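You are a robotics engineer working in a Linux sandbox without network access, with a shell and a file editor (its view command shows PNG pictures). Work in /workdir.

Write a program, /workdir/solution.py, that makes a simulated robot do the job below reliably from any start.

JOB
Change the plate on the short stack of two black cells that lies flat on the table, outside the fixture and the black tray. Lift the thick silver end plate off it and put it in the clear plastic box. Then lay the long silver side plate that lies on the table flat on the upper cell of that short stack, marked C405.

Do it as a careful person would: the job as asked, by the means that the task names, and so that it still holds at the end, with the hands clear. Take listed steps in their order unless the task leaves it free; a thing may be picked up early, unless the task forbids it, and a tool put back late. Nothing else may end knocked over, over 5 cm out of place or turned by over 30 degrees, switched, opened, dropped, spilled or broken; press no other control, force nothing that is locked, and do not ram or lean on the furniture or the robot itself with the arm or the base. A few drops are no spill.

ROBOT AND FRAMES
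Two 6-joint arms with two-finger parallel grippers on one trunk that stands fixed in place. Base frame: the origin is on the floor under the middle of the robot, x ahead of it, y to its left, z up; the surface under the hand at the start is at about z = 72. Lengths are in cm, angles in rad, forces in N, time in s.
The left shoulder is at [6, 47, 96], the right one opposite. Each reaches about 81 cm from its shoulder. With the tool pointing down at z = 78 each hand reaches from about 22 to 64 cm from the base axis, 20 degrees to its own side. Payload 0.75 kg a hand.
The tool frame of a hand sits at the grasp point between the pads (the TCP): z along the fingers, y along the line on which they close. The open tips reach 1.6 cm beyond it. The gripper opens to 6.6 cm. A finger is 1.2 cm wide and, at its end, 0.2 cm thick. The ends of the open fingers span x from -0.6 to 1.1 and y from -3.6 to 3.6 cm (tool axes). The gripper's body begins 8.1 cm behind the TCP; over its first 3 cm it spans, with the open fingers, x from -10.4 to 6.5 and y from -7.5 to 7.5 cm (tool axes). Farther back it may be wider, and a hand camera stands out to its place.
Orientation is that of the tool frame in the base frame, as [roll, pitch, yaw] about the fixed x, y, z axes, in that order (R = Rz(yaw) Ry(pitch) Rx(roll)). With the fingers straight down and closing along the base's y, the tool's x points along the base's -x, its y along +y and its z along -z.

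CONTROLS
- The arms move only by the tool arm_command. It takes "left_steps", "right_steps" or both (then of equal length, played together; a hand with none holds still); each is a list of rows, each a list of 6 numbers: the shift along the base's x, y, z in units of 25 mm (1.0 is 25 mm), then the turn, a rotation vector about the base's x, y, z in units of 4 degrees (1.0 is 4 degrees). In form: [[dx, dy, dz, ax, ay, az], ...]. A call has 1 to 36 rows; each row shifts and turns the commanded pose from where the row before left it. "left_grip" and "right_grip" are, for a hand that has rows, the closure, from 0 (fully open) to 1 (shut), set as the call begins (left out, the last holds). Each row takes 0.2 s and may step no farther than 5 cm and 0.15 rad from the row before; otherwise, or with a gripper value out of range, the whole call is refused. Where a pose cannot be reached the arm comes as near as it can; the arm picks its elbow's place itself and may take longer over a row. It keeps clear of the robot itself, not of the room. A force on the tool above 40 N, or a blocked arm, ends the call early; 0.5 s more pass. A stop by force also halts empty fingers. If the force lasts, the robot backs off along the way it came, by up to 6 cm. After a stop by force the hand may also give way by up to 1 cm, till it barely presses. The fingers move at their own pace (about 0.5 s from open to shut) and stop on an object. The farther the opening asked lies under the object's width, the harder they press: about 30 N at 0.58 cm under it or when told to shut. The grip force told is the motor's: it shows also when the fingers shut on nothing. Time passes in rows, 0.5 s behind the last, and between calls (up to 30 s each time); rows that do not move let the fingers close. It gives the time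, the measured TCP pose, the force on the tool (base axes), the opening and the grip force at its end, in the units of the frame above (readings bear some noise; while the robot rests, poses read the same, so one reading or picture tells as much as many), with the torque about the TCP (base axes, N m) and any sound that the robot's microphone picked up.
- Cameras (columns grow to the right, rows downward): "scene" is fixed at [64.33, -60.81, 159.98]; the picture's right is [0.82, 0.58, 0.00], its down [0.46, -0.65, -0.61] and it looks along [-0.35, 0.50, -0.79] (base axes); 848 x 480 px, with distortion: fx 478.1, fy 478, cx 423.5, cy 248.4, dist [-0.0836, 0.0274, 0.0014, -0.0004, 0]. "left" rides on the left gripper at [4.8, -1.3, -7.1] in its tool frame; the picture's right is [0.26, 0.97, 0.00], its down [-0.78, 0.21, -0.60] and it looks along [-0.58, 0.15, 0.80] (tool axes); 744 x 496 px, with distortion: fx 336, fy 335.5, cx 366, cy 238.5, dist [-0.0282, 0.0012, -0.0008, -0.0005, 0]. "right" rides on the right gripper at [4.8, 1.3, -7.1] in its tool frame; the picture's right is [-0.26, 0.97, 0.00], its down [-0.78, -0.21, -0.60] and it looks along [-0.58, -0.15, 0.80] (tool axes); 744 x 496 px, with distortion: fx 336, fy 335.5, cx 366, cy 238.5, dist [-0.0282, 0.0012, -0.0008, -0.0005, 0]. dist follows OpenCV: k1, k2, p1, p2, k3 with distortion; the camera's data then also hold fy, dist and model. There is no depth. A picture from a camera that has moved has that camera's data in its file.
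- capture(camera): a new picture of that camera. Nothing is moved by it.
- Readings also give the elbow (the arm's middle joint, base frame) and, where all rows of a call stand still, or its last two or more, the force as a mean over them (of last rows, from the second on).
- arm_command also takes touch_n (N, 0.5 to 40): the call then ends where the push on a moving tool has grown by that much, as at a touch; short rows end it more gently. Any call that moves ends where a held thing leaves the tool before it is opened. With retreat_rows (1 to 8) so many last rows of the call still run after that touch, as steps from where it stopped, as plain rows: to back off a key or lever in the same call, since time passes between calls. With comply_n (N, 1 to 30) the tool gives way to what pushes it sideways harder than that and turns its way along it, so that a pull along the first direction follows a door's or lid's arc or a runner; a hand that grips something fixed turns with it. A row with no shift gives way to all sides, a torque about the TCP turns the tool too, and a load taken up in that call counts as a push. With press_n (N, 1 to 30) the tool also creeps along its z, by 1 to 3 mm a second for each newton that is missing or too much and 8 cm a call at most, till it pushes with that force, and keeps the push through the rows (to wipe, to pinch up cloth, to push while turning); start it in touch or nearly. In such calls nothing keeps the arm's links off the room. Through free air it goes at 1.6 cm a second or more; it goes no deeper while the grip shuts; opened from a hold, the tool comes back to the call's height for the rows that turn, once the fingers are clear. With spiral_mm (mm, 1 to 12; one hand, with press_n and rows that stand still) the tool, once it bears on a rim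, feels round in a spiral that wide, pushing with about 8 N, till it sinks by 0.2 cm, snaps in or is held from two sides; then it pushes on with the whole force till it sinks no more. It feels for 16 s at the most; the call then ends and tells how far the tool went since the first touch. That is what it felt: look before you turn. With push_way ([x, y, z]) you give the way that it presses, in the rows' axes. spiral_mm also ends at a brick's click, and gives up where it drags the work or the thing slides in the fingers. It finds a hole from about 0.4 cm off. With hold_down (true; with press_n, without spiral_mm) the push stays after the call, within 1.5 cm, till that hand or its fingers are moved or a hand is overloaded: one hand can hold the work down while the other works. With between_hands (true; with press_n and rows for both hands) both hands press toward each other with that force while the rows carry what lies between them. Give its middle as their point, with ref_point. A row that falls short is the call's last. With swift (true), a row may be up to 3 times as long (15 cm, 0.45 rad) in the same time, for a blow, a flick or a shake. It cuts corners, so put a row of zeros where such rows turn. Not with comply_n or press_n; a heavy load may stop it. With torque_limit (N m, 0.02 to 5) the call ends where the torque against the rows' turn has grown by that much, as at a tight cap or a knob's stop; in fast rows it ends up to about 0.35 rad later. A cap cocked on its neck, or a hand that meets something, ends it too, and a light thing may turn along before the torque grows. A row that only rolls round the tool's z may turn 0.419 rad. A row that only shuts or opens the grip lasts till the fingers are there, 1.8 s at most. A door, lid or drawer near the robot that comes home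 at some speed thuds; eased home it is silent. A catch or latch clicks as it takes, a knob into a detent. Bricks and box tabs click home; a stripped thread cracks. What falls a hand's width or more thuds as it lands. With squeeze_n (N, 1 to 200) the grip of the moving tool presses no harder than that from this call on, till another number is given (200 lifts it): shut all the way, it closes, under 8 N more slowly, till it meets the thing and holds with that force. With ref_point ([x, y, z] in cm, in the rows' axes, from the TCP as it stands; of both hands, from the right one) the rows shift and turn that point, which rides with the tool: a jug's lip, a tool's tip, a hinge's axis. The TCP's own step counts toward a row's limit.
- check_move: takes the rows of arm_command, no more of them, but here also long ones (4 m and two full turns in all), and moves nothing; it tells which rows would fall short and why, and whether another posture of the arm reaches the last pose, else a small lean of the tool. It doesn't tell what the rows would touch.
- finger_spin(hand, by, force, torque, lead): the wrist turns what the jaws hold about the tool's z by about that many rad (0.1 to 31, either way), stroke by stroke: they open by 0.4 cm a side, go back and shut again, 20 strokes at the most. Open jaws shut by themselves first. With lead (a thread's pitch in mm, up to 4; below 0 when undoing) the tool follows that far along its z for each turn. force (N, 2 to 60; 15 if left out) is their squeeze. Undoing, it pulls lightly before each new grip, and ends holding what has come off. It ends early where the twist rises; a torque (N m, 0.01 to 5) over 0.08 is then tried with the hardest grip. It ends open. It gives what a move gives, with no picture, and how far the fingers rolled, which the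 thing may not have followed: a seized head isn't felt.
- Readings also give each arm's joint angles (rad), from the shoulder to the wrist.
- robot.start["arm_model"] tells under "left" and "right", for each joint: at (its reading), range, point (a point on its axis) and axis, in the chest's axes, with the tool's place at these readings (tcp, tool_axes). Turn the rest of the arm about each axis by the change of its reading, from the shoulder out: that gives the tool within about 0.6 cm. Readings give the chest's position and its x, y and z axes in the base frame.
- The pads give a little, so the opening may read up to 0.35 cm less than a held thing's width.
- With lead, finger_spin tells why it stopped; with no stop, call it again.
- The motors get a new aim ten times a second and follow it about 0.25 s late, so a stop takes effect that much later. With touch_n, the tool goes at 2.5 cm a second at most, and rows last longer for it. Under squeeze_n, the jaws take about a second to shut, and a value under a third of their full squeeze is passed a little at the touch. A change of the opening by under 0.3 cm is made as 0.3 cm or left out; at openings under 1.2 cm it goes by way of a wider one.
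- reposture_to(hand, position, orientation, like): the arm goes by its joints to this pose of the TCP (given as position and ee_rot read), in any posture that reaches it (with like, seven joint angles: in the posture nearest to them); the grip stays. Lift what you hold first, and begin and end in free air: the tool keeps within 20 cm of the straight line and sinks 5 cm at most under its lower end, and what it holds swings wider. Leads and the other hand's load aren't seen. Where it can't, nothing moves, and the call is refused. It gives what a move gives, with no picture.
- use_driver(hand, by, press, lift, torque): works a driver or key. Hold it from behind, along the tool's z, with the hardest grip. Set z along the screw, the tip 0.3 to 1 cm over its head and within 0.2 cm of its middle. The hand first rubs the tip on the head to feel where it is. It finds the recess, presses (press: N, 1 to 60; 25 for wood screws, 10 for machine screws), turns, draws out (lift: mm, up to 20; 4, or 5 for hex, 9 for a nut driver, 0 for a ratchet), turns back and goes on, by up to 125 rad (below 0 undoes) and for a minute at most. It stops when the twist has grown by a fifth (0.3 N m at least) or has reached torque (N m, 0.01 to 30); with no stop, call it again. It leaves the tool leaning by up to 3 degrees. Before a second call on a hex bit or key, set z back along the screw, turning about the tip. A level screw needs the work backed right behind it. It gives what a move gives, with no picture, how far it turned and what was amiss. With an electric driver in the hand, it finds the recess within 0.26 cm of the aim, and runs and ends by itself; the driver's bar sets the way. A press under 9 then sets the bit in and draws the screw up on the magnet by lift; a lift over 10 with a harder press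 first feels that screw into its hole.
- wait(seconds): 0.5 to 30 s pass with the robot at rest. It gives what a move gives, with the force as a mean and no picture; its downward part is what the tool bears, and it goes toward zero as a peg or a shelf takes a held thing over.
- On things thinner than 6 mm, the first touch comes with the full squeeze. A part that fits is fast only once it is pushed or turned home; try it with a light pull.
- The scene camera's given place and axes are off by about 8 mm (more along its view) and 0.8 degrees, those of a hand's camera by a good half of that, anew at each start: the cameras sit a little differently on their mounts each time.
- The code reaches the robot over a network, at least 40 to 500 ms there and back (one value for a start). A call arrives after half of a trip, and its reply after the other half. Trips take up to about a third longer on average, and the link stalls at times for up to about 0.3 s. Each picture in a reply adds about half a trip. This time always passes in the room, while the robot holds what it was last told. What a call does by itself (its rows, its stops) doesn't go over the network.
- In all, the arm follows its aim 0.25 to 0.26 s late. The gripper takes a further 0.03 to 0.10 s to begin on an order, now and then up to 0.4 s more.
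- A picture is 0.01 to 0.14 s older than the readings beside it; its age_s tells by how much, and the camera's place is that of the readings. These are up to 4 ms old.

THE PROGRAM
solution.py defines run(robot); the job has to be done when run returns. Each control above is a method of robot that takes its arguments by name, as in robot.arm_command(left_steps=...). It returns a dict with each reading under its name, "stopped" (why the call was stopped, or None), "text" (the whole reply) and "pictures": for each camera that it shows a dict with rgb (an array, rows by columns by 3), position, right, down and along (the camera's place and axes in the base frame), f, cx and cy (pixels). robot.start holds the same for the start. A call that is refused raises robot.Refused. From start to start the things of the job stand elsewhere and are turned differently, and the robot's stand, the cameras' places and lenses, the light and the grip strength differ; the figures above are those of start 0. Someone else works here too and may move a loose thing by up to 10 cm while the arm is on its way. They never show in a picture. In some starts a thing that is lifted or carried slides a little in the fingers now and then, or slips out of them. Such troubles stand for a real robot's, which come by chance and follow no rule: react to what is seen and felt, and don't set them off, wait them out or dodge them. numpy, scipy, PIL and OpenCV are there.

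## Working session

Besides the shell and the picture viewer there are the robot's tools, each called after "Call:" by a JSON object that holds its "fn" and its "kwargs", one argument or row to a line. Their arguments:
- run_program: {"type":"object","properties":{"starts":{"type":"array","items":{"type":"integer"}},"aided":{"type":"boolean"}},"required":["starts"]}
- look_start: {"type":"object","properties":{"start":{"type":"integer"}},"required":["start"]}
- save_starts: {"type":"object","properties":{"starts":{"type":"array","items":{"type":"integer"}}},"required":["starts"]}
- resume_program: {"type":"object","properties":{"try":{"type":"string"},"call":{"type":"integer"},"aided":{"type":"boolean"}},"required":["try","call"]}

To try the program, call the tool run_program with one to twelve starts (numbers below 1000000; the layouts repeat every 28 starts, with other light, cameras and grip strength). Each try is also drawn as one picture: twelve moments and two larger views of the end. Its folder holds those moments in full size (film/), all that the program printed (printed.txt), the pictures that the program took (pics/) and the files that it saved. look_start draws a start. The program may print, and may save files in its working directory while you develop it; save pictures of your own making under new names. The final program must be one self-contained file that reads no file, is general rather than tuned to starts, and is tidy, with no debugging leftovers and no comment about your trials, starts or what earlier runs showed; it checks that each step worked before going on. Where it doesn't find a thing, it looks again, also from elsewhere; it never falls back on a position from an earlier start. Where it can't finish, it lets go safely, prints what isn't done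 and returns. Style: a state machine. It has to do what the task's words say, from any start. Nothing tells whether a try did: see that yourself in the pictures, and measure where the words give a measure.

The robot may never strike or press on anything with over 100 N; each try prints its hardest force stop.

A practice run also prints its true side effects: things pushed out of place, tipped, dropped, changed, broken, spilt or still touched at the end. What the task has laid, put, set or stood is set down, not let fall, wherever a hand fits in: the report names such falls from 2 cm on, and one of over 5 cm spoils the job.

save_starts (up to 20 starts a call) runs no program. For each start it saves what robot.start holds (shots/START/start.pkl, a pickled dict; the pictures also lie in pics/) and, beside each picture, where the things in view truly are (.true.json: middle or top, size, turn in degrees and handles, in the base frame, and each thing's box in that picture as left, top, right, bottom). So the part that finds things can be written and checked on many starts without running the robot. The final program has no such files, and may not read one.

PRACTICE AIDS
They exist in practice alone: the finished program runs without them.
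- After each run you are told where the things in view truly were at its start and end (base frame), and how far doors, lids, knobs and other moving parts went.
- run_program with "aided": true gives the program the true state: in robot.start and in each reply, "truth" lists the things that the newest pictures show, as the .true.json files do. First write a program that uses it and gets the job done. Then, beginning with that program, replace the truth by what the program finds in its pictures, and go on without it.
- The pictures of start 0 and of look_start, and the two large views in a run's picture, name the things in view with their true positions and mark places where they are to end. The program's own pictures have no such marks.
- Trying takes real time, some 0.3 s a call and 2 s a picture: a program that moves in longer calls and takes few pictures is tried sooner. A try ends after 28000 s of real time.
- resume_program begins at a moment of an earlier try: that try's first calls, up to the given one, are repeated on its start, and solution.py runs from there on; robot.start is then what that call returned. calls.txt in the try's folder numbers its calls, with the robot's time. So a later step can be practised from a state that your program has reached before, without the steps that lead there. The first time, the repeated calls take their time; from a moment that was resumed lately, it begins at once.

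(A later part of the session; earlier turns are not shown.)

```bash
cd /workdir && ls && wc -l src/*.py && cat src/a_head.py src/b_shapes.py src/c_vision.py
```

```text
build.sh
crop.py
dev
mont.py
pics
runs
shots
solution.py
src
src_v1
src_v2
src_v3
start0
tab.py
tmp_a.png
view
   66 src/a_head.py
  107 src/b_shapes.py
  225 src/c_vision.py
  209 src/d_arm.py
  257 src/e_plan.py
  420 src/f_job.py
 1284 total
"""Change the plate on the short stack of cells.

The end plate is pinched by a rib and set down in the clear box; the side plate is then pinched by a
flange and laid on the upper cell. Parts are found by fitting their edges to the pictures, and each
move is planned against what was seen. Lengths are in cm, angles in rad, all in the base frame.

A hand's pose is [x, y, z, heading, lean, roll]: the place of the fingertips, the way they point seen
from above, how far they lean that way from straight down, and their sideways tilt.
"""
import copy
import itertools
import math
from collections import namedtuple

import cv2
import numpy as np
from scipy.spatial.transform import Rotation

DEG = math.pi / 180
TABLE = 72.0


class Setback(Exception):
    """A step didn't work; the job goes on from a fresh look."""


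# ---------------------------------------------------------------- geometry

def rot(vector):
    return cv2.Rodrigues(np.array(vector, float))[0]


def rz(angle):
    return rot([0, 0, angle])


def wrap(angle, period=2 * math.pi):
    return (angle + period / 2) % period - period / 2


def unit(angle):
    """Level unit vectors at these angles from the base's x."""
    return np.stack([np.cos(angle), np.sin(angle), np.zeros_like(angle)], -1)


def turned(points, angle):
    """Points turned about the vertical."""
    x, y, z, c, s = np.broadcast_arrays(points[..., 0], points[..., 1], points[..., 2], np.cos(angle), np.sin(angle))
    return np.stack([c * x - s * y, s * x + c * y, z], -1)


def dot(a, b):
    return np.einsum("...i,...i", a, b)


def length(vectors):
    return np.sqrt(dot(vectors, vectors))


def grid(*axes):
    return np.array(list(itertools.product(*axes)), float)


def raised(pose, height):
    return pose + np.array([0, 0, height, 0, 0, 0])

# ---------------------------------------------------------------- shapes

def line(a, b, step):
    """Samples (point, tangent) of a straight edge."""
    a, span = np.array(a, float), np.subtract(b, a)
    n = max(1, round(length(span) / step))
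    return [np.r_[a + span * (i + 0.5) / n, span / length(span)] for i in range(n)]


def arc(centre, radius, first, last, n):
    angles = first + (last - first) * (np.arange(n) + 0.5) / n
    return list(np.c_[centre + radius * unit(angles), unit(angles + math.pi / 2)])


def rectangle(xs, ys, z, step):
    return ([e for y in ys for e in line([xs[0], y, z], [xs[1], y, z], step)]
            + [e for x in xs for e in line([x, ys[0], z], [x, ys[1], z], step)])


def cuboid(xs, ys, zs, step):
    """The twelve edges of a block or a pocket; the upper ones count most."""
    return (rectangle(xs, ys, zs[1], step) + rectangle(xs, ys, zs[0], 1.6 * step)
            + [e for x, y in grid(xs, ys) for e in line([x, y, zs[0]], [x, y, zs[1]], 1.6 * step)])


def rounded(x, y, z, radius, step):
    edges = [e for s in (1, -1) for e in line([radius - x, s * y, z], [x - radius, s * y, z], step)
             + line([s * x, radius - y, z], [s * x, y - radius, z], step)]
    for k, (sx, sy) in enumerate([(1, 1), (-1, 1), (-1, -1), (1, -1)]):
        edges += arc([sx * (x - radius), sy * (y - radius), z], radius, k * math.pi / 2, (k + 1) * math.pi / 2, 5)
    return edges


def both(half):
    return -half, half


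class Shape:
    """A part's size, edges and solid blocks; the origin is the middle of its underside, x its long axis."""

    def __init__(self, name, size, edges, blocks):
        self.name, self.size = name, np.array(size)
        self.points, self.tangents = np.split(np.array(edges), 2, axis=1)
        self.blocks = np.reshape(blocks, (-1, 3, 2)) + [0.02, -0.02]
        self.corners = grid(both(0.5), both(0.5), (0, 1)) * size

    def seen_from(self, eye):
        """The edges (points, tangents) that the part itself doesn't hide from an eye."""
        rays = (eye - self.points)[:, None, :, None] + 1e-9
        crossings = np.sort((self.blocks - self.points[:, None, :, None]) / rays, -1)
        hidden = (crossings[..., 1].min(-1) > np.maximum(crossings[..., 0].max(-1), 0)).any(1)
        return self.points[~hidden], self.tangents[~hidden]


def end_plate(width=5.85, inner=5.28, rib=0.3, cross=(2.41, 2.8), bar=7.5, end=9.05, floor=0.52):
    """A thick plate with six pockets between a rim, a middle rib and two cross ribs."""
    edges = cuboid(both(end), both(width), (0, 2), 0.8)
    for xs, ys in itertools.product([(-bar, -cross[1]), both(cross[0]), (cross[1], bar)], [(-inner, -rib), (rib, inner)]):
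        edges += cuboid(xs, ys, (floor, 2), 1.2)
    blocks = [(both(end), both(width), (0, floor))]
    blocks += [(both(end), ys, (0, 2)) for ys in ((-width, -inner), both(rib), (inner, width))]
    blocks += [(xs, both(width), (0, 2)) for xs in ((-end, -bar), (-cross[1], -cross[0]), cross, (bar, end))]
    return Shape("end plate", (18.2, 11.8, 2.0), edges, blocks)


def side_plate(end=14.5, inner=5.24, width=5.4, sheet=0.15, top=1.6, far=12.6, near=4.55, row=3.0, hole=0.47):
    """A sheet with eight holes and two upturned flanges."""
    edges = [e for y, z in grid(both(1), (sheet, top)) for e in line([-end, y * inner, z], [end, y * inner, z], 1.3)]
    edges += [e for y, z in grid(both(1), (0, top)) for e in line([-end, y * width, z], [end, y * width, z], 1.3)]
    edges += [e for x in both(end) for e in line([x, -inner, sheet], [x, inner, sheet], 0.5)]
    edges += [e for x, y in grid(both(far) + both(near), both(row)) for e in arc([x, y, sheet], hole, 0, 2 * math.pi, 10)]
    blocks = [(both(end), both(width), (0, sheet))] + [(both(end), ys, (0, top)) for ys in ((-width, -inner), (inner, width))]
    return Shape("side plate", (29.0, 10.8, 1.6), edges, blocks)


END_PLATE, SIDE_PLATE = end_plate(), side_plate()
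STACK = Shape("stack", (18.2, 11.8, 9.0), cuboid(both(9.1), both(5.9), (0, 9), 0.55)
              + rectangle(both(9.1), both(5.9), 4.5, 2.0), [both(9.1), both(5.9), (0, 9)])
BOX = Shape("box", (32.1, 24.1, 16.2), rounded(15.97, 11.97, 15.7, 5.0, 1.0) + rounded(14.78, 10.78, 16.1, 3.9, 1.0)
            + rounded(13.2, 9.2, 0.5, 3.4, 1.2), [])


class Thing:
    """A shape at a pose in the base frame."""

    def __init__(self, shape, position, R):
        self.shape, self.position, self.R = shape, np.array(position, float), R

    @property
    def yaw(self):
        return math.atan2(self.R[1, 0], self.R[0, 0])

    @property
    def spot(self):
        return np.r_[self.position, self.yaw]

    @property
    def middle(self):
        return self.world([0, 0, self.shape.size[2] / 2])

    def world(self, local):
        return np.asarray(local) @ self.R.T + self.position

    def local(self, world):
        return (np.asarray(world) - self.position) @ self.R


# ---------------------------------------------------------------- vision

FINE_SCALES = [(1.2, 1), (0.7, 1)]  # blur in pixels, and the stride through a shape's edge samples
CHANCE = 0.15  # the quality of a match with nothing in particular
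DOUBT = 0.004  # how strongly a fit is drawn to its guess


class Camera:
    """A camera's lens and pose; `pivot` is the point about which its pose may be turned wrongly."""

    def __init__(self, lens, position, R, pivot):
        self.lens, self.position, self.R, self.pivot = lens, position, R, pivot

    def turned(self, turn):
        return Camera(self.lens, self.pivot + turn @ (self.position - self.pivot), self.R @ turn.T, self.pivot)

    def project(self, points):
        return self.pixels((points - self.position) @ self.R.T)

    def pixels(self, q):
        """Where points given in the camera's own axes lie in its picture."""
        fx, fy, cx, cy, k1, k2, p1, p2, k3 = self.lens
        depth = np.maximum(q[..., 2], 0.3)
        x, y = np.clip(q[..., 0] / depth, -1.5, 1.5), np.clip(q[..., 1] / depth, -1.2, 1.2)
        r2 = x * x + y * y
        gain = 1 + r2 * (k1 + r2 * (k2 + r2 * k3)) + 2 * (p1 * y + p2 * x)
        return np.stack([fx * (x * gain + p2 * r2) + cx, fy * (y * gain + p1 * r2) + cy], -1)


def blur(image, sigma):
    return cv2.GaussianBlur(image, (0, 0), sigma)


def edge_field(image, free):
    """Edge direction (as a doubled angle) times a contrast-free strength, per pixel."""
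    smooth = blur(image, 0.8)
    gx, gy = cv2.Sobel(smooth, cv2.CV_32F, 1, 0), cv2.Sobel(smooth, cv2.CV_32F, 0, 1)
    xx, yy, xy = (gx * gx).sum(2), (gy * gy).sum(2), (gx * gy).sum(2)
    energy = xx + yy
    noise = np.percentile(energy[free], 30) if free.any() else 0.0
    field = np.dstack([xx - yy, 2 * xy]) / (0.5 * energy + blur(energy, 2.0) + 6 * noise + 4)[..., None]
    return (field * free[..., None]).astype(np.float32)


class View:
    """One picture, with the parts of it that are hidden."""

    def __init__(self, picture, pivot=None):
        position = np.array(picture["position"], float)
        lens = [float(a) for a in (picture["f"], picture.get("fy", picture["f"]), picture["cx"], picture["cy"],
                                   *picture.get("dist", [0] * 5))]
        R = Rotation.from_matrix([picture["right"], picture["down"], picture["along"]]).as_matrix()
        self.camera = Camera(lens, position, R, position if pivot is None else pivot)
        self.rgb = picture["rgb"]
        self.image = self.rgb.astype(np.float32) @ np.array(
            [[0.33, 0.25], [0.34, 0.0], [0.33, -0.25]], np.float32)
        self.free = np.zeros(self.rgb.shape[:2], np.uint8)
        self.free[3:-3, 3:-3] = 1
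        self.fields = {}
        self.scales = [(2, 2)] + FINE_SCALES if pivot is None else [(6, 3), (3.5, 2), (2, 1)] + FINE_SCALES

    def shows(self, pixels):
        return cv2.remap(self.free, pixels, None, cv2.INTER_NEAREST)[0]

    def field(self, sigma):
        """The edge field, blurred so that a lone edge keeps its strength."""
        if not self.fields:
            self.fields[0] = edge_field(self.image, self.free > 0)
        if sigma not in self.fields:
            self.fields[sigma] = blur(self.fields[0], sigma) * math.sqrt(sigma + 0.3)
        return self.fields[sigma]

    def without(self, bodies, margin=3):
        """A copy in which whatever lies behind the given convex bodies is hidden."""
        view = copy.copy(self)
        view.free, view.fields = self.free.copy(), {}
        for body in bodies:
            hull = cv2.convexHull(np.clip(self.camera.project(body), -9000, 9000).astype(np.int32))
            cv2.fillConvexPoly(view.free, hull, 0)
            cv2.polylines(view.free, [hull], True, 0, 2 * margin)
        return view

    def flat_field(self, camera, xs, ys, z):
        """The edge field of the picture laid out on a level plane."""
        grid = np.stack(np.broadcast_arrays(xs[None, :], ys[:, None], z), -1)
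        pixels = camera.project(grid).astype(np.float32)
        free = cv2.remap(self.free, pixels, None, cv2.INTER_NEAREST) > 0
        return edge_field(cv2.remap(self.image, pixels, None, cv2.INTER_LINEAR), free)


def seen_edges(thing, camera):
    return thing.shape.seen_from(thing.local(camera.position))


def sweep(view, camera, shape, area, z, count):
    """The best few level poses of a shape with its middle in an area (x0, x1, y0, y1), with their scores."""
    cell, yaws = 0.5, np.arange(0, 180, 3) * DEG
    pad = math.ceil(length(shape.size[:2]) / 2 / cell) + 1
    nx, ny = round((area[1] - area[0]) / cell) + 1, round((area[3] - area[2]) / cell) + 1
    xs = area[0] + (np.arange(2 * (nx + 2 * pad)) / 2 - pad) * cell
    ys = area[2] + (np.arange(2 * (ny + 2 * pad)) / 2 - pad) * cell
    layers, scores = {}, np.zeros((len(yaws), ny, nx), np.float32)
    for yaw, score in zip(yaws, scores):
        middle = Thing(shape, [(area[0] + area[1]) / 2, (area[2] + area[3]) / 2, z], rz(yaw))
        points, tangents = seen_edges(middle, camera)
        points, tangents = points[tangents[:, 2] == 0], tangents[tangents[:, 2] == 0]
        offsets = np.round((points @ middle.R.T)[:, :2] / cell).astype(int) + pad
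        angles = np.round(2 * (np.arctan2(tangents[:, 1], tangents[:, 0]) + yaw) % (2 * math.pi), 2)
        maps = {}
        for (i, j), height, angle in zip(offsets, np.round(points[:, 2] / 0.75) * 0.75, angles):
            if height not in layers:
                layers[height] = blur(view.flat_field(camera, xs, ys, z + height), 1.3)[::2, ::2]
            if (height, angle) not in maps:
                maps[height, angle] = layers[height] @ np.float32([-math.cos(angle), -math.sin(angle)])
            score += maps[height, angle][j:j + ny, i:i + nx]
        score /= len(points)
    found = []
    for _ in range(count):
        k, j, i = np.unravel_index(scores.argmax(), scores.shape)
        found.append((scores[k, j, i], Thing(shape, [area[0] + i * cell, area[2] + j * cell, z], rz(yaws[k]))))
        scores[abs(wrap(yaws - yaws[k], math.pi)) < 20 * DEG, max(0, j - 3):j + 4, max(0, i - 3):i + 4] = -1
    return found


class Match(namedtuple("Match", "thing turn quality share")):
    """A fitted thing, the camera's turn, how well the edges in view agree, and the share of them that is in view."""

    @property
    def evidence(self):
        return (self.quality - CHANCE) * self.share


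class Matcher:
    """Fits a thing's pose and the camera's turn to the edges of one picture, from many starts at once.

    The nine unknowns are the thing's shift and turn from a guess and the camera's turn, all in base axes.
    """

    def __init__(self, view, guess, spread):
        self.view, self.guess, self.spread = view, guess, np.maximum(spread, 1e-4)

    def project(self, x, points):
        camera, guess = self.view.camera, self.guess
        look = camera.R @ Rotation.from_rotvec(-x[:, 6:]).as_matrix()
        R = look @ Rotation.from_rotvec(x[:, 3:6]).as_matrix() @ guess.R
        origin = np.einsum("nij,nj->ni", look, guess.position + x[:, :3] - camera.pivot)
        origin += camera.R @ (camera.pivot - camera.position)
        return camera.pixels(points.astype(np.float32) @ R.swapaxes(1, 2).astype(np.float32) + origin[:, None].astype(np.float32))

    def solution(self, x):
        return Thing(self.guess.shape, self.guess.position + x[:3], rot(x[3:6]) @ self.guess.R), rot(x[6:])

    def climb(self, x, sigma, stride):
        """Move each row of x uphill on the edge field blurred by sigma; gives the rows, best first, and its rating."""
        thing, turn = self.solution(x[0])
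        points, tangents = (a[::stride] for a in seen_edges(thing, self.view.camera.turned(turn)))
        way = self.project(x, points + 0.1 * tangents) - self.project(x, points)
        normal = way[..., ::-1] * np.float32([1, -1]) / (length(way)[..., None] + 1e-9)
        doubled = np.stack([normal[..., 0] ** 2 - normal[..., 1] ** 2, 2 * normal[..., 0] * normal[..., 1]], -1)
        nudged = self.project(x[0] + np.r_[np.zeros((1, 9)), np.eye(9) * 2e-3], points)
        slopes = dot(nudged[1:] - nudged[0], normal[0]) / 2e-3 * self.view.shows(nudged[:1])
        field, width = self.view.field(sigma), math.hypot(sigma, 0.9)
        count = max(self.view.shows(nudged[:1]).sum(), 0.4 * len(points))

        def response(pixels):
            return dot(cv2.remap(field, pixels, None, cv2.INTER_LINEAR), doubled)

        pull = DOUBT / self.spread ** 2
        stiffness = np.linalg.inv(0.3 * slopes @ slopes.T / count / width ** 2 + np.diag(pull + 0.05 / self.spread ** 2))
        for _ in range(5):
            pixels = self.project(x, points)
            uphill = (response(pixels + width * normal) - response(pixels - width * normal)) / width
            x = x + (uphill @ slopes.T / count - pull * x) @ stiffness
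        scores = response(self.project(x, points)).sum(1) / count
        order = np.argsort(0.5 * x ** 2 @ pull - scores)
        return x[order], scores[order[0]], count / len(points)

    def best(self, starts, tilt=(0, 0, 0)):
        """Thin out random starts from coarse to fine, then twice more round the winner."""
        random = np.random.default_rng(0)
        x = np.r_[np.zeros(6), tilt][None]
        for scales, share in ((self.view.scales, 1.0), (FINE_SCALES, 0.4), (FINE_SCALES[1:], 0.25)):
            x = np.r_[x[:1], x[0] + random.normal(size=(int(starts * share), 9)) * self.spread * share]
            for sigma, stride in scales:
                x, *rating = self.climb(x, sigma, stride)
                x = x[:max(len(x) // 6, 10)]
        return Match(*self.solution(x[0]), *rating)


def search(view, shape, regions, spread):
    """Matches of a shape that lies level in one of the regions (area, height), turned any way."""
    tilts = grid((-1, 0, 1), (-1, 0, 1), [0]) * spread[6:] if spread[6] else np.zeros((1, 3))
    found = [(score, thing, tilt, area) for tilt in tilts for area, z in regions
             for score, thing in sweep(view, view.camera.turned(rot(tilt)), shape, area, z, 1 if spread[6] else 8)]
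    found.sort(key=lambda guess: -guess[0])
    matches = [(Matcher(view, thing, spread).best(400, tilt), area) for _, thing, tilt, area in found[:8]]
    return [match for match, area in matches if within(match.thing.position, area + np.tile(both(0.7), 2))]


def around(place, distance):
    return np.repeat(place[:2], 2) + np.tile(both(distance), 2)


def overlap(area, other):
    return np.where([True, False] * 2, np.maximum(area, other), np.minimum(area, other))


def within(place, area):
    return area[0] <= place[0] <= area[1] and area[2] <= place[1] <= area[3]


def red_button(view, area, z):
    """Where a round red button lies in an area, if one is seen there."""
    cell = 0.25
    xs, ys = np.arange(area[0], area[1], cell), np.arange(area[2], area[3], cell)
    pixels = view.camera.project(np.stack(np.broadcast_arrays(xs[None, :], ys[:, None], z), -1)).astype(np.float32)
    r, g, b = cv2.remap(view.rgb, pixels, None, cv2.INTER_LINEAR).astype(float).transpose(2, 0, 1)
    red = (r > 1.5 * np.maximum(g, b) + 10) & (abs(g - b) < 0.25 * r)
    _, _, stats, centres = cv2.connectedComponentsWithStats(red.astype(np.uint8))
    for (_, _, width, height, count), (i, j) in sorted(zip(stats[1:], centres[1:]), key=lambda blob: -blob[0][4]):
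        if 4 < count * cell ** 2 < 30 and max(width, height) * cell < 8:
            return np.array([area[0] + i * cell, area[2] + j * cell, z])
    return None
```

```bash
cd /workdir && cat src/d_arm.py src/e_plan.py
```

```text
# ---------------------------------------------------------------- arms

TIP = np.array([0.9, 0.0, 1.6])
LENS = np.array([4.8, 0.0, -7.1])
SIGHT = np.array([-0.42, 0.0, 0.91])  # a line of sight that passes between the open fingers
DOWN = np.diag([-1.0, 1.0, -1.0])
FINGER = np.array([[-0.1, 0.0, 1.7], [1.1, 0.0, 1.7], [-0.1, 0.25, 1.7], [1.1, 0.25, 1.7],
                   [-2.7, 0.5, -4.3], [2.9, 0.5, -4.3], [-2.7, 2.8, -4.3], [2.9, 2.8, -4.3],
                   [2.7, 0.4, -3.2], [2.7, 2.6, -3.2], [-2.0, 0.7, -7.0], [2.0, 0.7, -7.0], [2.0, 2.8, -7.0]])
HAND = np.array(  # balls (x, y, z, radius) in the tool frame: fingers, camera, rail, motor, bracket, wrist
    [[0, y, -2.2, 1.2] for y in (-3, 3)] + [[x, y, -4.6, 1.4] for x in (-1.5, 1.5) for y in (-3.4, 3.4)]
    + [[5.3, y, -7.8, 1.2] for y in (-1.3, 1.3)]
    + [[x, y, -8.2, 1.2] for x in (-0.8, 0.8) for y in (-6.3, -3.5, 3.5, 6.3)] + [[-1.5, 0, -11, 3]]
    + [[x, y, -11.2, 2.3] for x in (-7.5, -10.2) for y in (-1.1, 1.1)] + [[0, 0, z, 4.2] for z in (-15.5, -18, -21)])
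LIMB_RADIUS = 3.3
FULL_OPENING = 6.6
EMPTY = 0.07  # shut fingers read less than this with nothing between them
FREE_REACH = 56.8  # of the wrist from the shoulder; beyond it the joints' friction may read as a collision
OVERSTRETCH = 2.0  # how far beyond a limit of reach an arm may go where nothing else will do

Posture = namedtuple("Posture", "elbow wrist bearing reach shoulder_lift forearm_roll wrist_bend hand_roll")


def orientation(poses):
    """The tool's axes at hand poses."""
    heading, lean, roll = poses[..., 3], poses[..., 4, None], poses[..., 5, None]
    ahead, left, up = unit(heading), unit(heading + math.pi / 2), np.array([0, 0, 1.0])
    down = np.sin(lean) * ahead - np.cos(lean) * up
    return np.stack([-np.cos(lean) * ahead - np.sin(lean) * up, np.cos(roll) * left - np.sin(roll) * down,
                     np.sin(roll) * left + np.cos(roll) * down], -1)


class Arm:
    """One arm: where it is, which poses it can take, and its moves."""

    def __init__(self, robot, side):
        self.robot, self.side = robot, side
        self.outward = 1 if side == "left" else -1
        model = robot.start["arm_model"][side]
        _, shoulder, _, elbow, _, wrist, _ = np.array(model["point"])
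        self.shoulder = shoulder + robot.start["chest position"]
        self.upper, self.fore, self.hand = length(np.array([elbow - shoulder, wrist - elbow, model["tcp"] - wrist]))
        self.shift, self.twist = np.zeros(3), np.eye(3)  # how the hand really stands from its reading
        self.closure, self.loaded = 0.0, False
        self.read(robot.start)

    def read(self, reply):
        self.tcp = self.shift + reply[self.side + "_position"]
        self.R_read = Rotation.from_euler("xyz", reply[self.side + "_ee_rot"]).as_matrix()
        self.opening = reply[self.side + "_grip_width"]
        self.push = reply[self.side + "_ft_force"][2]

    def correct(self, tcp, R):
        """Take this for the tool's true pose and allow for it in later readings; tells whether it is credible."""
        shift, twist = self.shift + tcp - self.tcp, self.R_read.T @ R
        if length(shift[:2]) > 7 or abs(shift[2]) > 2.6 or Rotation.from_matrix(twist).magnitude() > 10 * DEG:
            return False
        self.tcp, self.shoulder, self.shift, self.twist = tcp, self.shoulder + shift - self.shift, shift, twist
        return True

    @property
    def R(self):
        return self.R_read @ self.twist

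    @property
    def pose(self):
        return np.r_[self.tcp + self.R @ TIP, Rotation.from_matrix(self.R @ DOWN).as_euler("ZYX") * [1, -1, 1]]

    def posture(self, poses):
        R = orientation(poses)
        R_read = R @ self.twist.T
        fingers, closing = R_read[..., 2], R_read[..., 1]
        wrist = poses[..., :3] - R @ TIP - self.hand * fingers
        span = wrist - self.shoulder
        reach, bearing = length(span), np.arctan2(span[..., 1], span[..., 0])
        fold = (self.upper ** 2 + reach ** 2 - self.fore ** 2) / (2 * self.upper * reach)
        lift = np.arcsin(span[..., 2] / reach) + np.arccos(np.clip(fold, -1, 1))
        elbow = self.shoulder + self.upper * turned(unit(lift)[..., [0, 2, 1]], bearing)
        forearm = (wrist - elbow) / length(wrist - elbow)[..., None]
        left = unit(bearing + math.pi / 2)
        hinge = np.cross(forearm, fingers)
        return Posture(elbow, wrist, bearing, reach, lift,
                       np.arctan2(dot(fingers, left), dot(fingers, np.cross(left, forearm))),
                       np.arctan2(length(hinge), dot(forearm, fingers)),
                       np.arctan2(dot(np.cross(hinge, closing), fingers), dot(hinge, closing)))

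    def ease(self, poses, reach):
        """How far each joint is from its limit: 0 at the limit, 1 or more with room to spare."""
        p = self.posture(poses)
        return np.stack([(reach + OVERSTRETCH - p.reach) / 5, (p.reach - 19) / 5,
                         (p.shoulder_lift - 11 * DEG) / (5 * DEG),
                         (p.wrist_bend - 14 * DEG) / (12 * DEG), (121 * DEG - p.wrist_bend) / (8 * DEG),
                         (160 * DEG - abs(p.forearm_roll)) / (25 * DEG), (168 * DEG - abs(p.hand_roll)) / (12 * DEG),
                         (115 * DEG - abs(p.bearing)) / (15 * DEG)], -1)

    def balls(self, poses):
        """Centres and radii of balls that cover the hand and the forearm."""
        R, p = orientation(poses), self.posture(poses)
        hand = poses[..., None, :3] + (HAND[:, :3] - TIP) @ np.swapaxes(R, -1, -2)
        limb = p.wrist[..., None, :] + np.linspace(0.15, 1, 7)[:, None] * (p.elbow - p.wrist)[..., None, :]
        return np.concatenate([hand, limb], -2), np.r_[HAND[:, 3], [LIMB_RADIUS] * 7]

    def fingers(self):
        """The two fingers as convex bodies in the base frame."""
        return [(FINGER + [0, self.opening / 2, 0]) * [1, s, 1] @ self.R.T + self.tcp for s in (1, -1)]

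    def bodies(self):
        """Convex bodies that cover the whole arm."""
        centres, radii = self.balls(self.pose)
        corners = grid((-1, 1), (-1, 1), (-1, 1)) * 0.85
        upper_arm = np.r_[centres[-1] + 4 * corners, self.shoulder + 4 * corners]
        return [c + r * corners for c, r in zip(centres, radii)] + [upper_arm] + self.fingers()

    def within_reach(self, pose, reach):
        """The pose, drawn level toward the shoulder until the wrist is no farther from it than `reach`."""
        p = self.posture(pose)
        height = p.wrist[2] - self.shoulder[2]
        excess = length(p.wrist[:2] - self.shoulder[:2]) - math.sqrt(max(reach ** 2 - height ** 2, 400))
        return pose - np.r_[max(excess, 0) * unit(p.bearing), 0, 0, 0]

    def blend(self, first, last, count):
        """Poses from one to another: the wrist goes straight and the hand is never wound up."""
        ends, shares = np.array([first, last]), np.linspace(0, 1, count)[:, None]
        p = self.posture(ends)
        ends[:, 3] = p.bearing + wrap(ends[:, 3] - p.bearing)
        poses = ends[0] + shares * (ends[1] - ends[0])
        poses[:, :3] += p.wrist[0] + shares * (p.wrist[1] - p.wrist[0]) - self.posture(poses).wrist
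        return poses

    def rows_to(self, pose):
        """Rows that lead from the measured pose to another: gentle at both ends, and slow at full stretch."""
        poses = self.blend(self.pose, pose, 200)
        way = np.r_[0, np.cumsum(length(np.diff(poses * [1, 1, 1, 28, 28, 28], axis=0)))]
        pace = np.interp(self.posture(poses).reach, *(([48, 53.5], [2.6, 0.5]) if self.loaded else ([51, 55.5], [3.5, 0.5])))
        pace = np.minimum(pace, 0.5 + np.sqrt(np.minimum(way, way[-1] - way)))
        times = np.r_[0, np.cumsum(np.diff(way) / pace[1:])]
        ticks = np.linspace(0, times[-1], math.ceil(times[-1] + 0.01) + 1)
        poses = np.stack([np.interp(ticks, times, column) for column in poses.T], 1)
        R = orientation(poses)
        turns = Rotation.from_matrix(R[1:] @ np.swapaxes(R[:-1], 1, 2)).as_rotvec()
        return np.c_[np.diff(poses[:, :3] - R @ TIP, axis=0) / 2.5, turns / (4 * DEG)]

    def send(self, rows):
        """Play rows; tells why the robot stopped them, if it did."""
        for i in range(0, len(rows), 36):
            call = {self.side + "_steps": rows[i:i + 36].tolist(), self.side + "_grip": self.closure}
            try:
                reply = self.robot.arm_command(**call)
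            except self.robot.Refused as refusal:
                raise Setback(f"a move was refused: {refusal}")
            self.read(reply)
            if self.loaded and self.opening < EMPTY:
                self.loaded = False
                raise Setback("the part slipped out of the fingers")
            if reply["stopped"]:
                return reply["stopped"]
        return None

    def take_up(self, slack):
        """Strain the soft joints upward by about as much as they give before the hand rises."""
        self.send(self.rows_to(raised(self.pose, slack)))

    def follow(self, pose, slack=0.0):
        """Head for a pose once, aiming higher by a slack; rows start from the measured pose, which makes up for sag."""
        for _ in range(4):
            stopped = self.send(self.rows_to(self.within_reach(raised(pose, slack), self.posture(pose).reach)))
            if not stopped:
                return
            slack = 0.0
            if pose[2] > self.pose[2] - 1:  # a stop leaves the joints unstrained
                self.take_up(2.5 if self.loaded else 1.5)
        raise Setback(f"the {self.side} arm was {stopped}")

    def move(self, pose, tolerance):
        """Go to a pose and correct until the hand is there; being a little high does no harm."""
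        for _ in range(6):
            self.follow(pose)
            if self.is_at(pose, tolerance):
                return

    def is_at(self, pose, tolerance):
        error = self.pose - pose
        error[3] = wrap(error[3])
        return (length(error[:2]) < tolerance and -0.4 - tolerance / 2 < error[2] < 1 + 2 * tolerance
                and length(error[3:]) < (1 + 3 * tolerance) * DEG)

    def lower(self, pose):
        """Go down toward a pose until the hand bears on something; tells how far above it that was."""
        free_push, lost = None, 0.0
        for _ in range(24):
            before = self.pose
            step = np.clip(before[2] - pose[2] - 1.5, 0.6, 2.5)
            aim = before if free_push is not None and lost else pose
            stopped = self.send(self.rows_to(np.r_[aim[:2], before[2] - step, aim[3:]]))
            sunk, above = before[2] - self.pose[2], self.pose[2] - pose[2]
            lost = 0.0 if sunk > step / 2 else lost + step - sunk
            if free_push is None and not lost:
                free_push = self.push
            pressing = free_push is not None and self.push > free_push + 14
            if stopped or pressing or above < -1.5 or lost > (0.35 if above < 0.6 else 3.5 if free_push is None else 2):
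                break
        return above

    def grip(self, opening):
        """Set the fingers' opening and wait for them."""
        self.loaded = False
        self.closure = 1 - opening / FULL_OPENING
        self.send(np.zeros((4, 6)))

# ---------------------------------------------------------------- planning

def outside(a, b):
    """The signed distance from a corner region, given the distances beyond its two sides."""
    return np.sqrt(np.maximum(a, 0) ** 2 + np.maximum(b, 0) ** 2) + np.minimum(np.maximum(a, b), 0)


def beyond(points, centre, half, yaw):
    """How far points lie outside a level rectangle, seen from above."""
    x, y, c, s = points[..., 0] - centre[0], points[..., 1] - centre[1], math.cos(yaw), math.sin(yaw)
    return outside(abs(c * x + s * y) - half[0], abs(c * y - s * x) - half[1])


class Block(namedtuple("Block", "centre half top yaw")):
    """An upright solid, from the floor to its top."""

    def gap(self, points):
        return outside(beyond(points, self.centre, self.half, self.yaw), points[..., 2] - self.top)


class Walls(namedtuple("Walls", "centre top yaw")):
    """The sloping walls and the rim of the box."""

    def gap(self, points):
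        depth = self.top - points[..., 2]
        out = beyond(points, self.centre, (10.7, 6.7), self.yaw) - np.interp(depth, [0, 16], [4.1, 2.3])
        return outside(np.maximum(-out, out - np.interp(depth, [1.7, 3.2], [1.2, 0.15])), -depth)


def obstacle_of(thing):
    top = thing.position[2] + thing.shape.size[2]
    if thing.shape is BOX:
        return Walls(thing.position, top, thing.yaw)
    return Block(thing.position, thing.shape.size / 2, top, thing.yaw)


TABLE_TOP = Block((0, 0), (200, 200), TABLE, 0)
PLATFORM = Block((0, 0), (19, 62), 83.5, 0)
TRUNK = Block((-3, 0), (5, 5), 200, 0)

Grip = namedtuple("Grip", "x y z heading lean width cost droop")  # the fingertips' place is in the part's frame


def rib_grips(pinches, leans):
    """The end plate's grips at pinches (x, y, direction, width) beside the middle of a pocket, from either way."""
    grips = []
    for (x, y, direction, width), half, lean in itertools.product(pinches, (0, math.pi), leans):
        ahead = 0.75 * math.tan((lean + 18) * DEG) - 0.35  # centres the leaning fingers in the pocket
        tips = [x, y, 0.5] + ahead * unit(direction + half)
        grips.append(Grip(*tips, direction + half, lean * DEG, width, (lean / 45) ** 4, 0))
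    return Grip(*np.array(grips).T)


def flange_grips():
    """The side plate's grips: either flange, at its middle or a little short of it."""
    grips = [Grip(way * (0.4 - short), y, 0.15, (1 - way) * math.pi / 2, lean * DEG, 0.16,
                  (lean / 60) ** 4 + (short / 3) ** 2, 0.5 + short / 2)
             for y, way, lean, short in grid(both(5.3), (1, -1), (0, 15, 25, 35, 40, 45), (0, 2, 3, 4))]
    return Grip(*np.array(grips).T)


MIDDLE_RIB = [(0, 0, 0, 0.6)]
OUTER_RIBS = ([(x, y, 0, 0.6) for x, y in grid((-5.15, 0, 5.15), both(5.57))]
              + [(x, y, math.pi / 2, 1.55) for x, y in grid(both(8.3), both(2.8))])

# carry: grips that balance the part; draw: grips that reach farther but can only shift it where it lies;
# slews: turns of the part that the closing fingers take up; reach and lift: the wrist's limits for holding
# and for raising this load; slack: how far the soft joints give before the part leaves its support
Handling = namedtuple("Handling", "carry draw slews reach lift slack")
HANDLING = {END_PLATE: Handling(rib_grips(MIDDLE_RIB, range(5, 40, 5)), rib_grips(OUTER_RIBS, range(10, 45, 5)),
                                np.arange(-20, 21, 5) * DEG, 54.5, 51.0, 5.0),
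            SIDE_PLATE: Handling(flange_grips(), None, np.zeros(1), 56.5, 56.5, 3.5)}


def slides(spot, radius):
    """Spots (x, y, z, yaw, cost) to which a part at a spot could be shifted without lifting it."""
    steps = range(-int(radius), int(radius) + 1)
    x, y, turn = grid(steps, steps, range(-50, 51, 10)).T
    cost = (x * x + y * y) / 30 + (turn / 60) ** 2
    return (np.r_[spot, 0] + np.c_[x, y, 0 * x, turn * DEG, cost + 0.4 * (cost > 0)])[np.hypot(x, y) < radius]


def hand_poses(spots, grip):
    """The hand's poses for a part at spots (x, y, z, yaw), one row a spot and one column a grip."""
    yaw = spots[:, 3:4]
    tips = spots[:, None, :3] + turned(np.stack(np.atleast_1d(grip.x, grip.y, grip.z), -1), yaw)
    return np.concatenate([tips, np.stack(np.broadcast_arrays(yaw + grip.heading, grip.lean, 0.0), -1)], -1)


def hand_pose(spot, grip):
    return hand_poses(spot[None], grip)[0, 0]


def held_spot(pose, grip):
    """The spot of a part that is held by a hand at this pose."""
    yaw = pose[3] - grip.heading
    return np.r_[pose[:3] - turned(np.array(grip[:3]), yaw), yaw]


def lifted(pose, grip):
    """The pose at which a held part has just left its support."""
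    return raised(pose, 1.5 + grip.droop)


def outline(shape):
    """Points round the underside of a part."""
    steps = np.linspace(-0.5, 0.5, 9)
    return np.r_[grid(steps, (-0.5, 0.5), [0]), grid((-0.5, 0.5), steps[2:-2:2], [0])] * shape.size


def load_of(shape, grip):
    """The outline of a held part, from the fingertips, with x along the hand's heading."""
    return turned(outline(shape) - [grip.x, grip.y, grip.z + grip.droop], -grip.heading)


def penalty(margins):
    """Zero where all margins are 1 or more, growing toward 0, and endless below it."""
    return np.where(margins.min(-1) < 0, np.inf, (np.clip(1 - margins, 0, 1) ** 2).sum(-1))


def costlier(spots, costs):
    """Spots with costs added to their own, less those that become endless."""
    return np.c_[spots[:, :4], spots[:, 4] + costs][np.isfinite(costs)]


class Room:
    """What an arm has to keep clear of, and how far it may reach."""

    def __init__(self, arm, obstacles, reach):
        self.arm, self.obstacles, self.reach = arm, obstacles, reach

    def gap(self, points):
        return np.min([obstacle.gap(points) for obstacle in self.obstacles], 0)

    def hand_gap(self, poses):
        centres, radii = self.arm.balls(poses)
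        return (self.gap(centres) - radii).min(-1)

    def pose_cost(self, poses, reach):
        ease = self.arm.ease(poses, reach)
        cost = 2 * penalty(ease) + 10 * np.maximum(1 - ease[..., 0], 0) ** 4
        able = np.isfinite(cost)
        if able.any():
            cost[able] += 4 * penalty((self.hand_gap(poses[able])[:, None] - 0.9) / 1.6)
        return cost

    def fitting(self, shape, spots):
        """Those spots (x, y, z, yaw, cost) that a part fits, with a cost for little room added."""
        edge = spots[:, None, :3] + turned(outline(shape), spots[:, 3:4])
        column = np.concatenate([edge + [0, 0, height] for height in (1, 6, 15)], 1)
        beside = [np.where(obstacle.top > spots[:, 2:3] + 0.5, obstacle.gap(column), 9) for obstacle in self.obstacles]
        return costlier(spots, 3 * penalty((np.min(beside, (0, 2))[:, None] - 0.8) / 2.2))

    def resting(self, shape, spots):
        """Those spots at which a part can be left, with a cost for poor support added."""
        overhang = self.gap(spots[:, None, :3] + 3 * unit(np.arange(8) * math.pi / 4) - [0, 0, 2]).max(1) + 0.5
        return self.fitting(shape, costlier(spots, np.where(overhang < 1.4, 2 * np.maximum(overhang, 0) ** 2, np.inf)))

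    def place_costs(self, spots, grips):
        """The cost of holding a part at spots, one row a spot and one column a grip."""
        return self.pose_cost(hand_poses(spots, grips), self.reach) + spots[:, 4:]

    def launch(self, shape, grip, pick):
        """The pose from which to raise a part: over its place, or as much nearer as its weight and the box need."""
        spots = slides(held_spot(pick, grip), 11)
        spots = costlier(spots, self.pose_cost(hand_poses(spots, grip)[:, 0], HANDLING[shape].lift))
        spots = self.fitting(shape, spots[np.argsort(spots[:, 4])[:1500]])
        for pose in hand_poses(spots[np.argsort(spots[:, 4])[:15]], grip)[:, 0]:
            if self.way_cost([lifted(pick, grip), lifted(pose, grip)], load_of(shape, grip))[1]:
                return lifted(pose, grip)
        return lifted(pick, grip)

    def way_cost(self, stops, load):
        """The cost of going through these poses, and whether it is safe."""
        poses = np.concatenate([self.arm.blend(a, b, 3 + int(length((b - a)[:3]) / 2 + 10 * abs(wrap(b[3] - a[3]))))
                                for a, b in zip(stops, stops[1:])])
        steps = np.r_[0, length(np.diff(poses * [1, 1, 1, 8, 8, 8], axis=0))]
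        ease, gaps = self.arm.ease(poses, self.reach), self.hand_gap(poses)
        if load is not None:
            gaps = np.minimum(gaps, self.gap(poses[:, None, :3] + turned(load, poses[:, 3:4])).min(-1))
        away = length(poses[:, None, :3] - poses[[0, -1], :3])
        spare = min((gaps - np.minimum(1.5, (gaps[[0, -1]] - 0.5 + 0.05 * away).min(-1))).min(),
                    3 * (ease - np.minimum(0, ease[0] - 0.1)).min())
        crowding = np.maximum(1 - gaps / 4.5, 0) ** 2 + 0.3 * (np.maximum(1 - ease / 0.7, 0) ** 2).sum(1)
        return steps @ (0.03 + crowding) + 20 * max(-spare, 0), spare >= 0

    def route(self, first, last, load=None):
        """The stops on a clear way up, across and down from one pose to another, or None."""
        arm = self.arm
        start, end = arm.posture(first), arm.posture(last)
        easy = self.reach - 2

        def stops(climb, aside, out, x2, y2, x, y, turn, straighten):
            height = max(first[2], last[2]) + climb
            x1, y1, _ = turned(np.array([out, aside, 0]), start.bearing)
            up = arm.within_reach(np.r_[first[:2] + [x1, y1], height, first[3:]], max(start.reach, easy))
            over = arm.within_reach(np.r_[last[:2] + [x2, y2], height, last[3:]], max(end.reach, easy))
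            middle = arm.blend(up, over, 3)[1]
            bend = np.array([x, y, 0, turn, -straighten * middle[4], 0])
            way = [first, up] + [arm.within_reach(middle + bend, easy)] * bool(bend.any()) + [over]
            return [a for a, b in zip(way, way[1:] + [last]) if abs(a - b).max() > 0.01] + [last]

        if abs(first - last).max() <= 0.01:
            return [last]
        choices = [(0, 2, 4, 6, 9, 12, 15, 18), (0, -9, -6, -3, 3, 6, 9)] + [(0, -4, -2, 2, 4)] * 3
        choices += [(0, -7, 7), (0, -7, 7), (0, -0.7, 0.7), (0, 1)]
        best = [0] * len(choices)
        cost, safe = self.way_cost(stops(*best), load)
        for i in list(range(len(choices))) * 2:
            for value in choices[i]:
                trial = best[:i] + [value] + best[i + 1:]
                if trial != best and (result := self.way_cost(stops(*trial), load))[0] < cost - 0.02:
                    best, (cost, safe) = trial, result
        return stops(*best)[1:] if safe else None

    def over(self, pose, height):
        """A pose above another, drawn in if it would overstretch the arm."""
        return self.arm.within_reach(raised(pose, height), max(self.reach - 0.2, self.arm.posture(pose).reach))

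    def carry_route(self, shape, grip, first, spot):
        """The stops on the way of a held part to a little above a spot, or None."""
        return self.route(first, self.over(hand_pose(spot, grip), 4 + grip.droop), load_of(shape, grip))


Leg = namedtuple("Leg", "arm grip pick spot cost carried")


def same_start(leg, other):
    """Whether two legs begin with the same hand in about the same pose."""
    return bool(other and leg.arm is other.arm and length((leg.pick - other.pick) * [1, 1, 0, 0, 9, 0]) < 2
                and abs(wrap(leg.pick[3] - other.pick[3])) < 12 * DEG)


def onward(rooms, shape, stages, goals):
    """Those stages from which a part can be taken on to a goal, with the cost of that added."""
    grips, stages, costs = HANDLING[shape].carry, rooms[0].resting(shape, stages), np.inf
    for room in rooms:
        finish = room.place_costs(goals, grips).min(0, initial=np.inf) + grips.cost
        costs = np.minimum(costs, (room.pose_cost(hand_poses(stages, grips), FREE_REACH - 0.5) + finish).min(1))
    return costlier(stages, costs)


def legs(rooms, part, spots, carried):
    """Ways to take hold of a part and to carry it, or else to draw it, to one of the spots."""
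    handling, found = HANDLING[part.shape], []
    grips = handling.carry if carried else handling.draw
    for room in rooms:
        picks = hand_poses(part.spot[None], grips) + handling.slews[:, None, None] * np.eye(6)[3]
        costs = room.pose_cost(picks, FREE_REACH) + (handling.slews[:, None] / (16 * DEG)) ** 2 + grips.cost
        able = np.flatnonzero(np.isfinite(costs.min(0)))
        totals = costs.min(0)[able] + room.place_costs(spots, Grip(*np.array(grips)[:, able]))
        for g, total in zip(able, totals.T):
            grip, pick = Grip(*np.array(grips)[:, g]), picks[costs[:, g].argmin(), g]
            found += [Leg(room.arm, grip, pick, spots[s], total[s], carried)
                      for s in np.argsort(total)[:3] if np.isfinite(total[s])]
    return found
```

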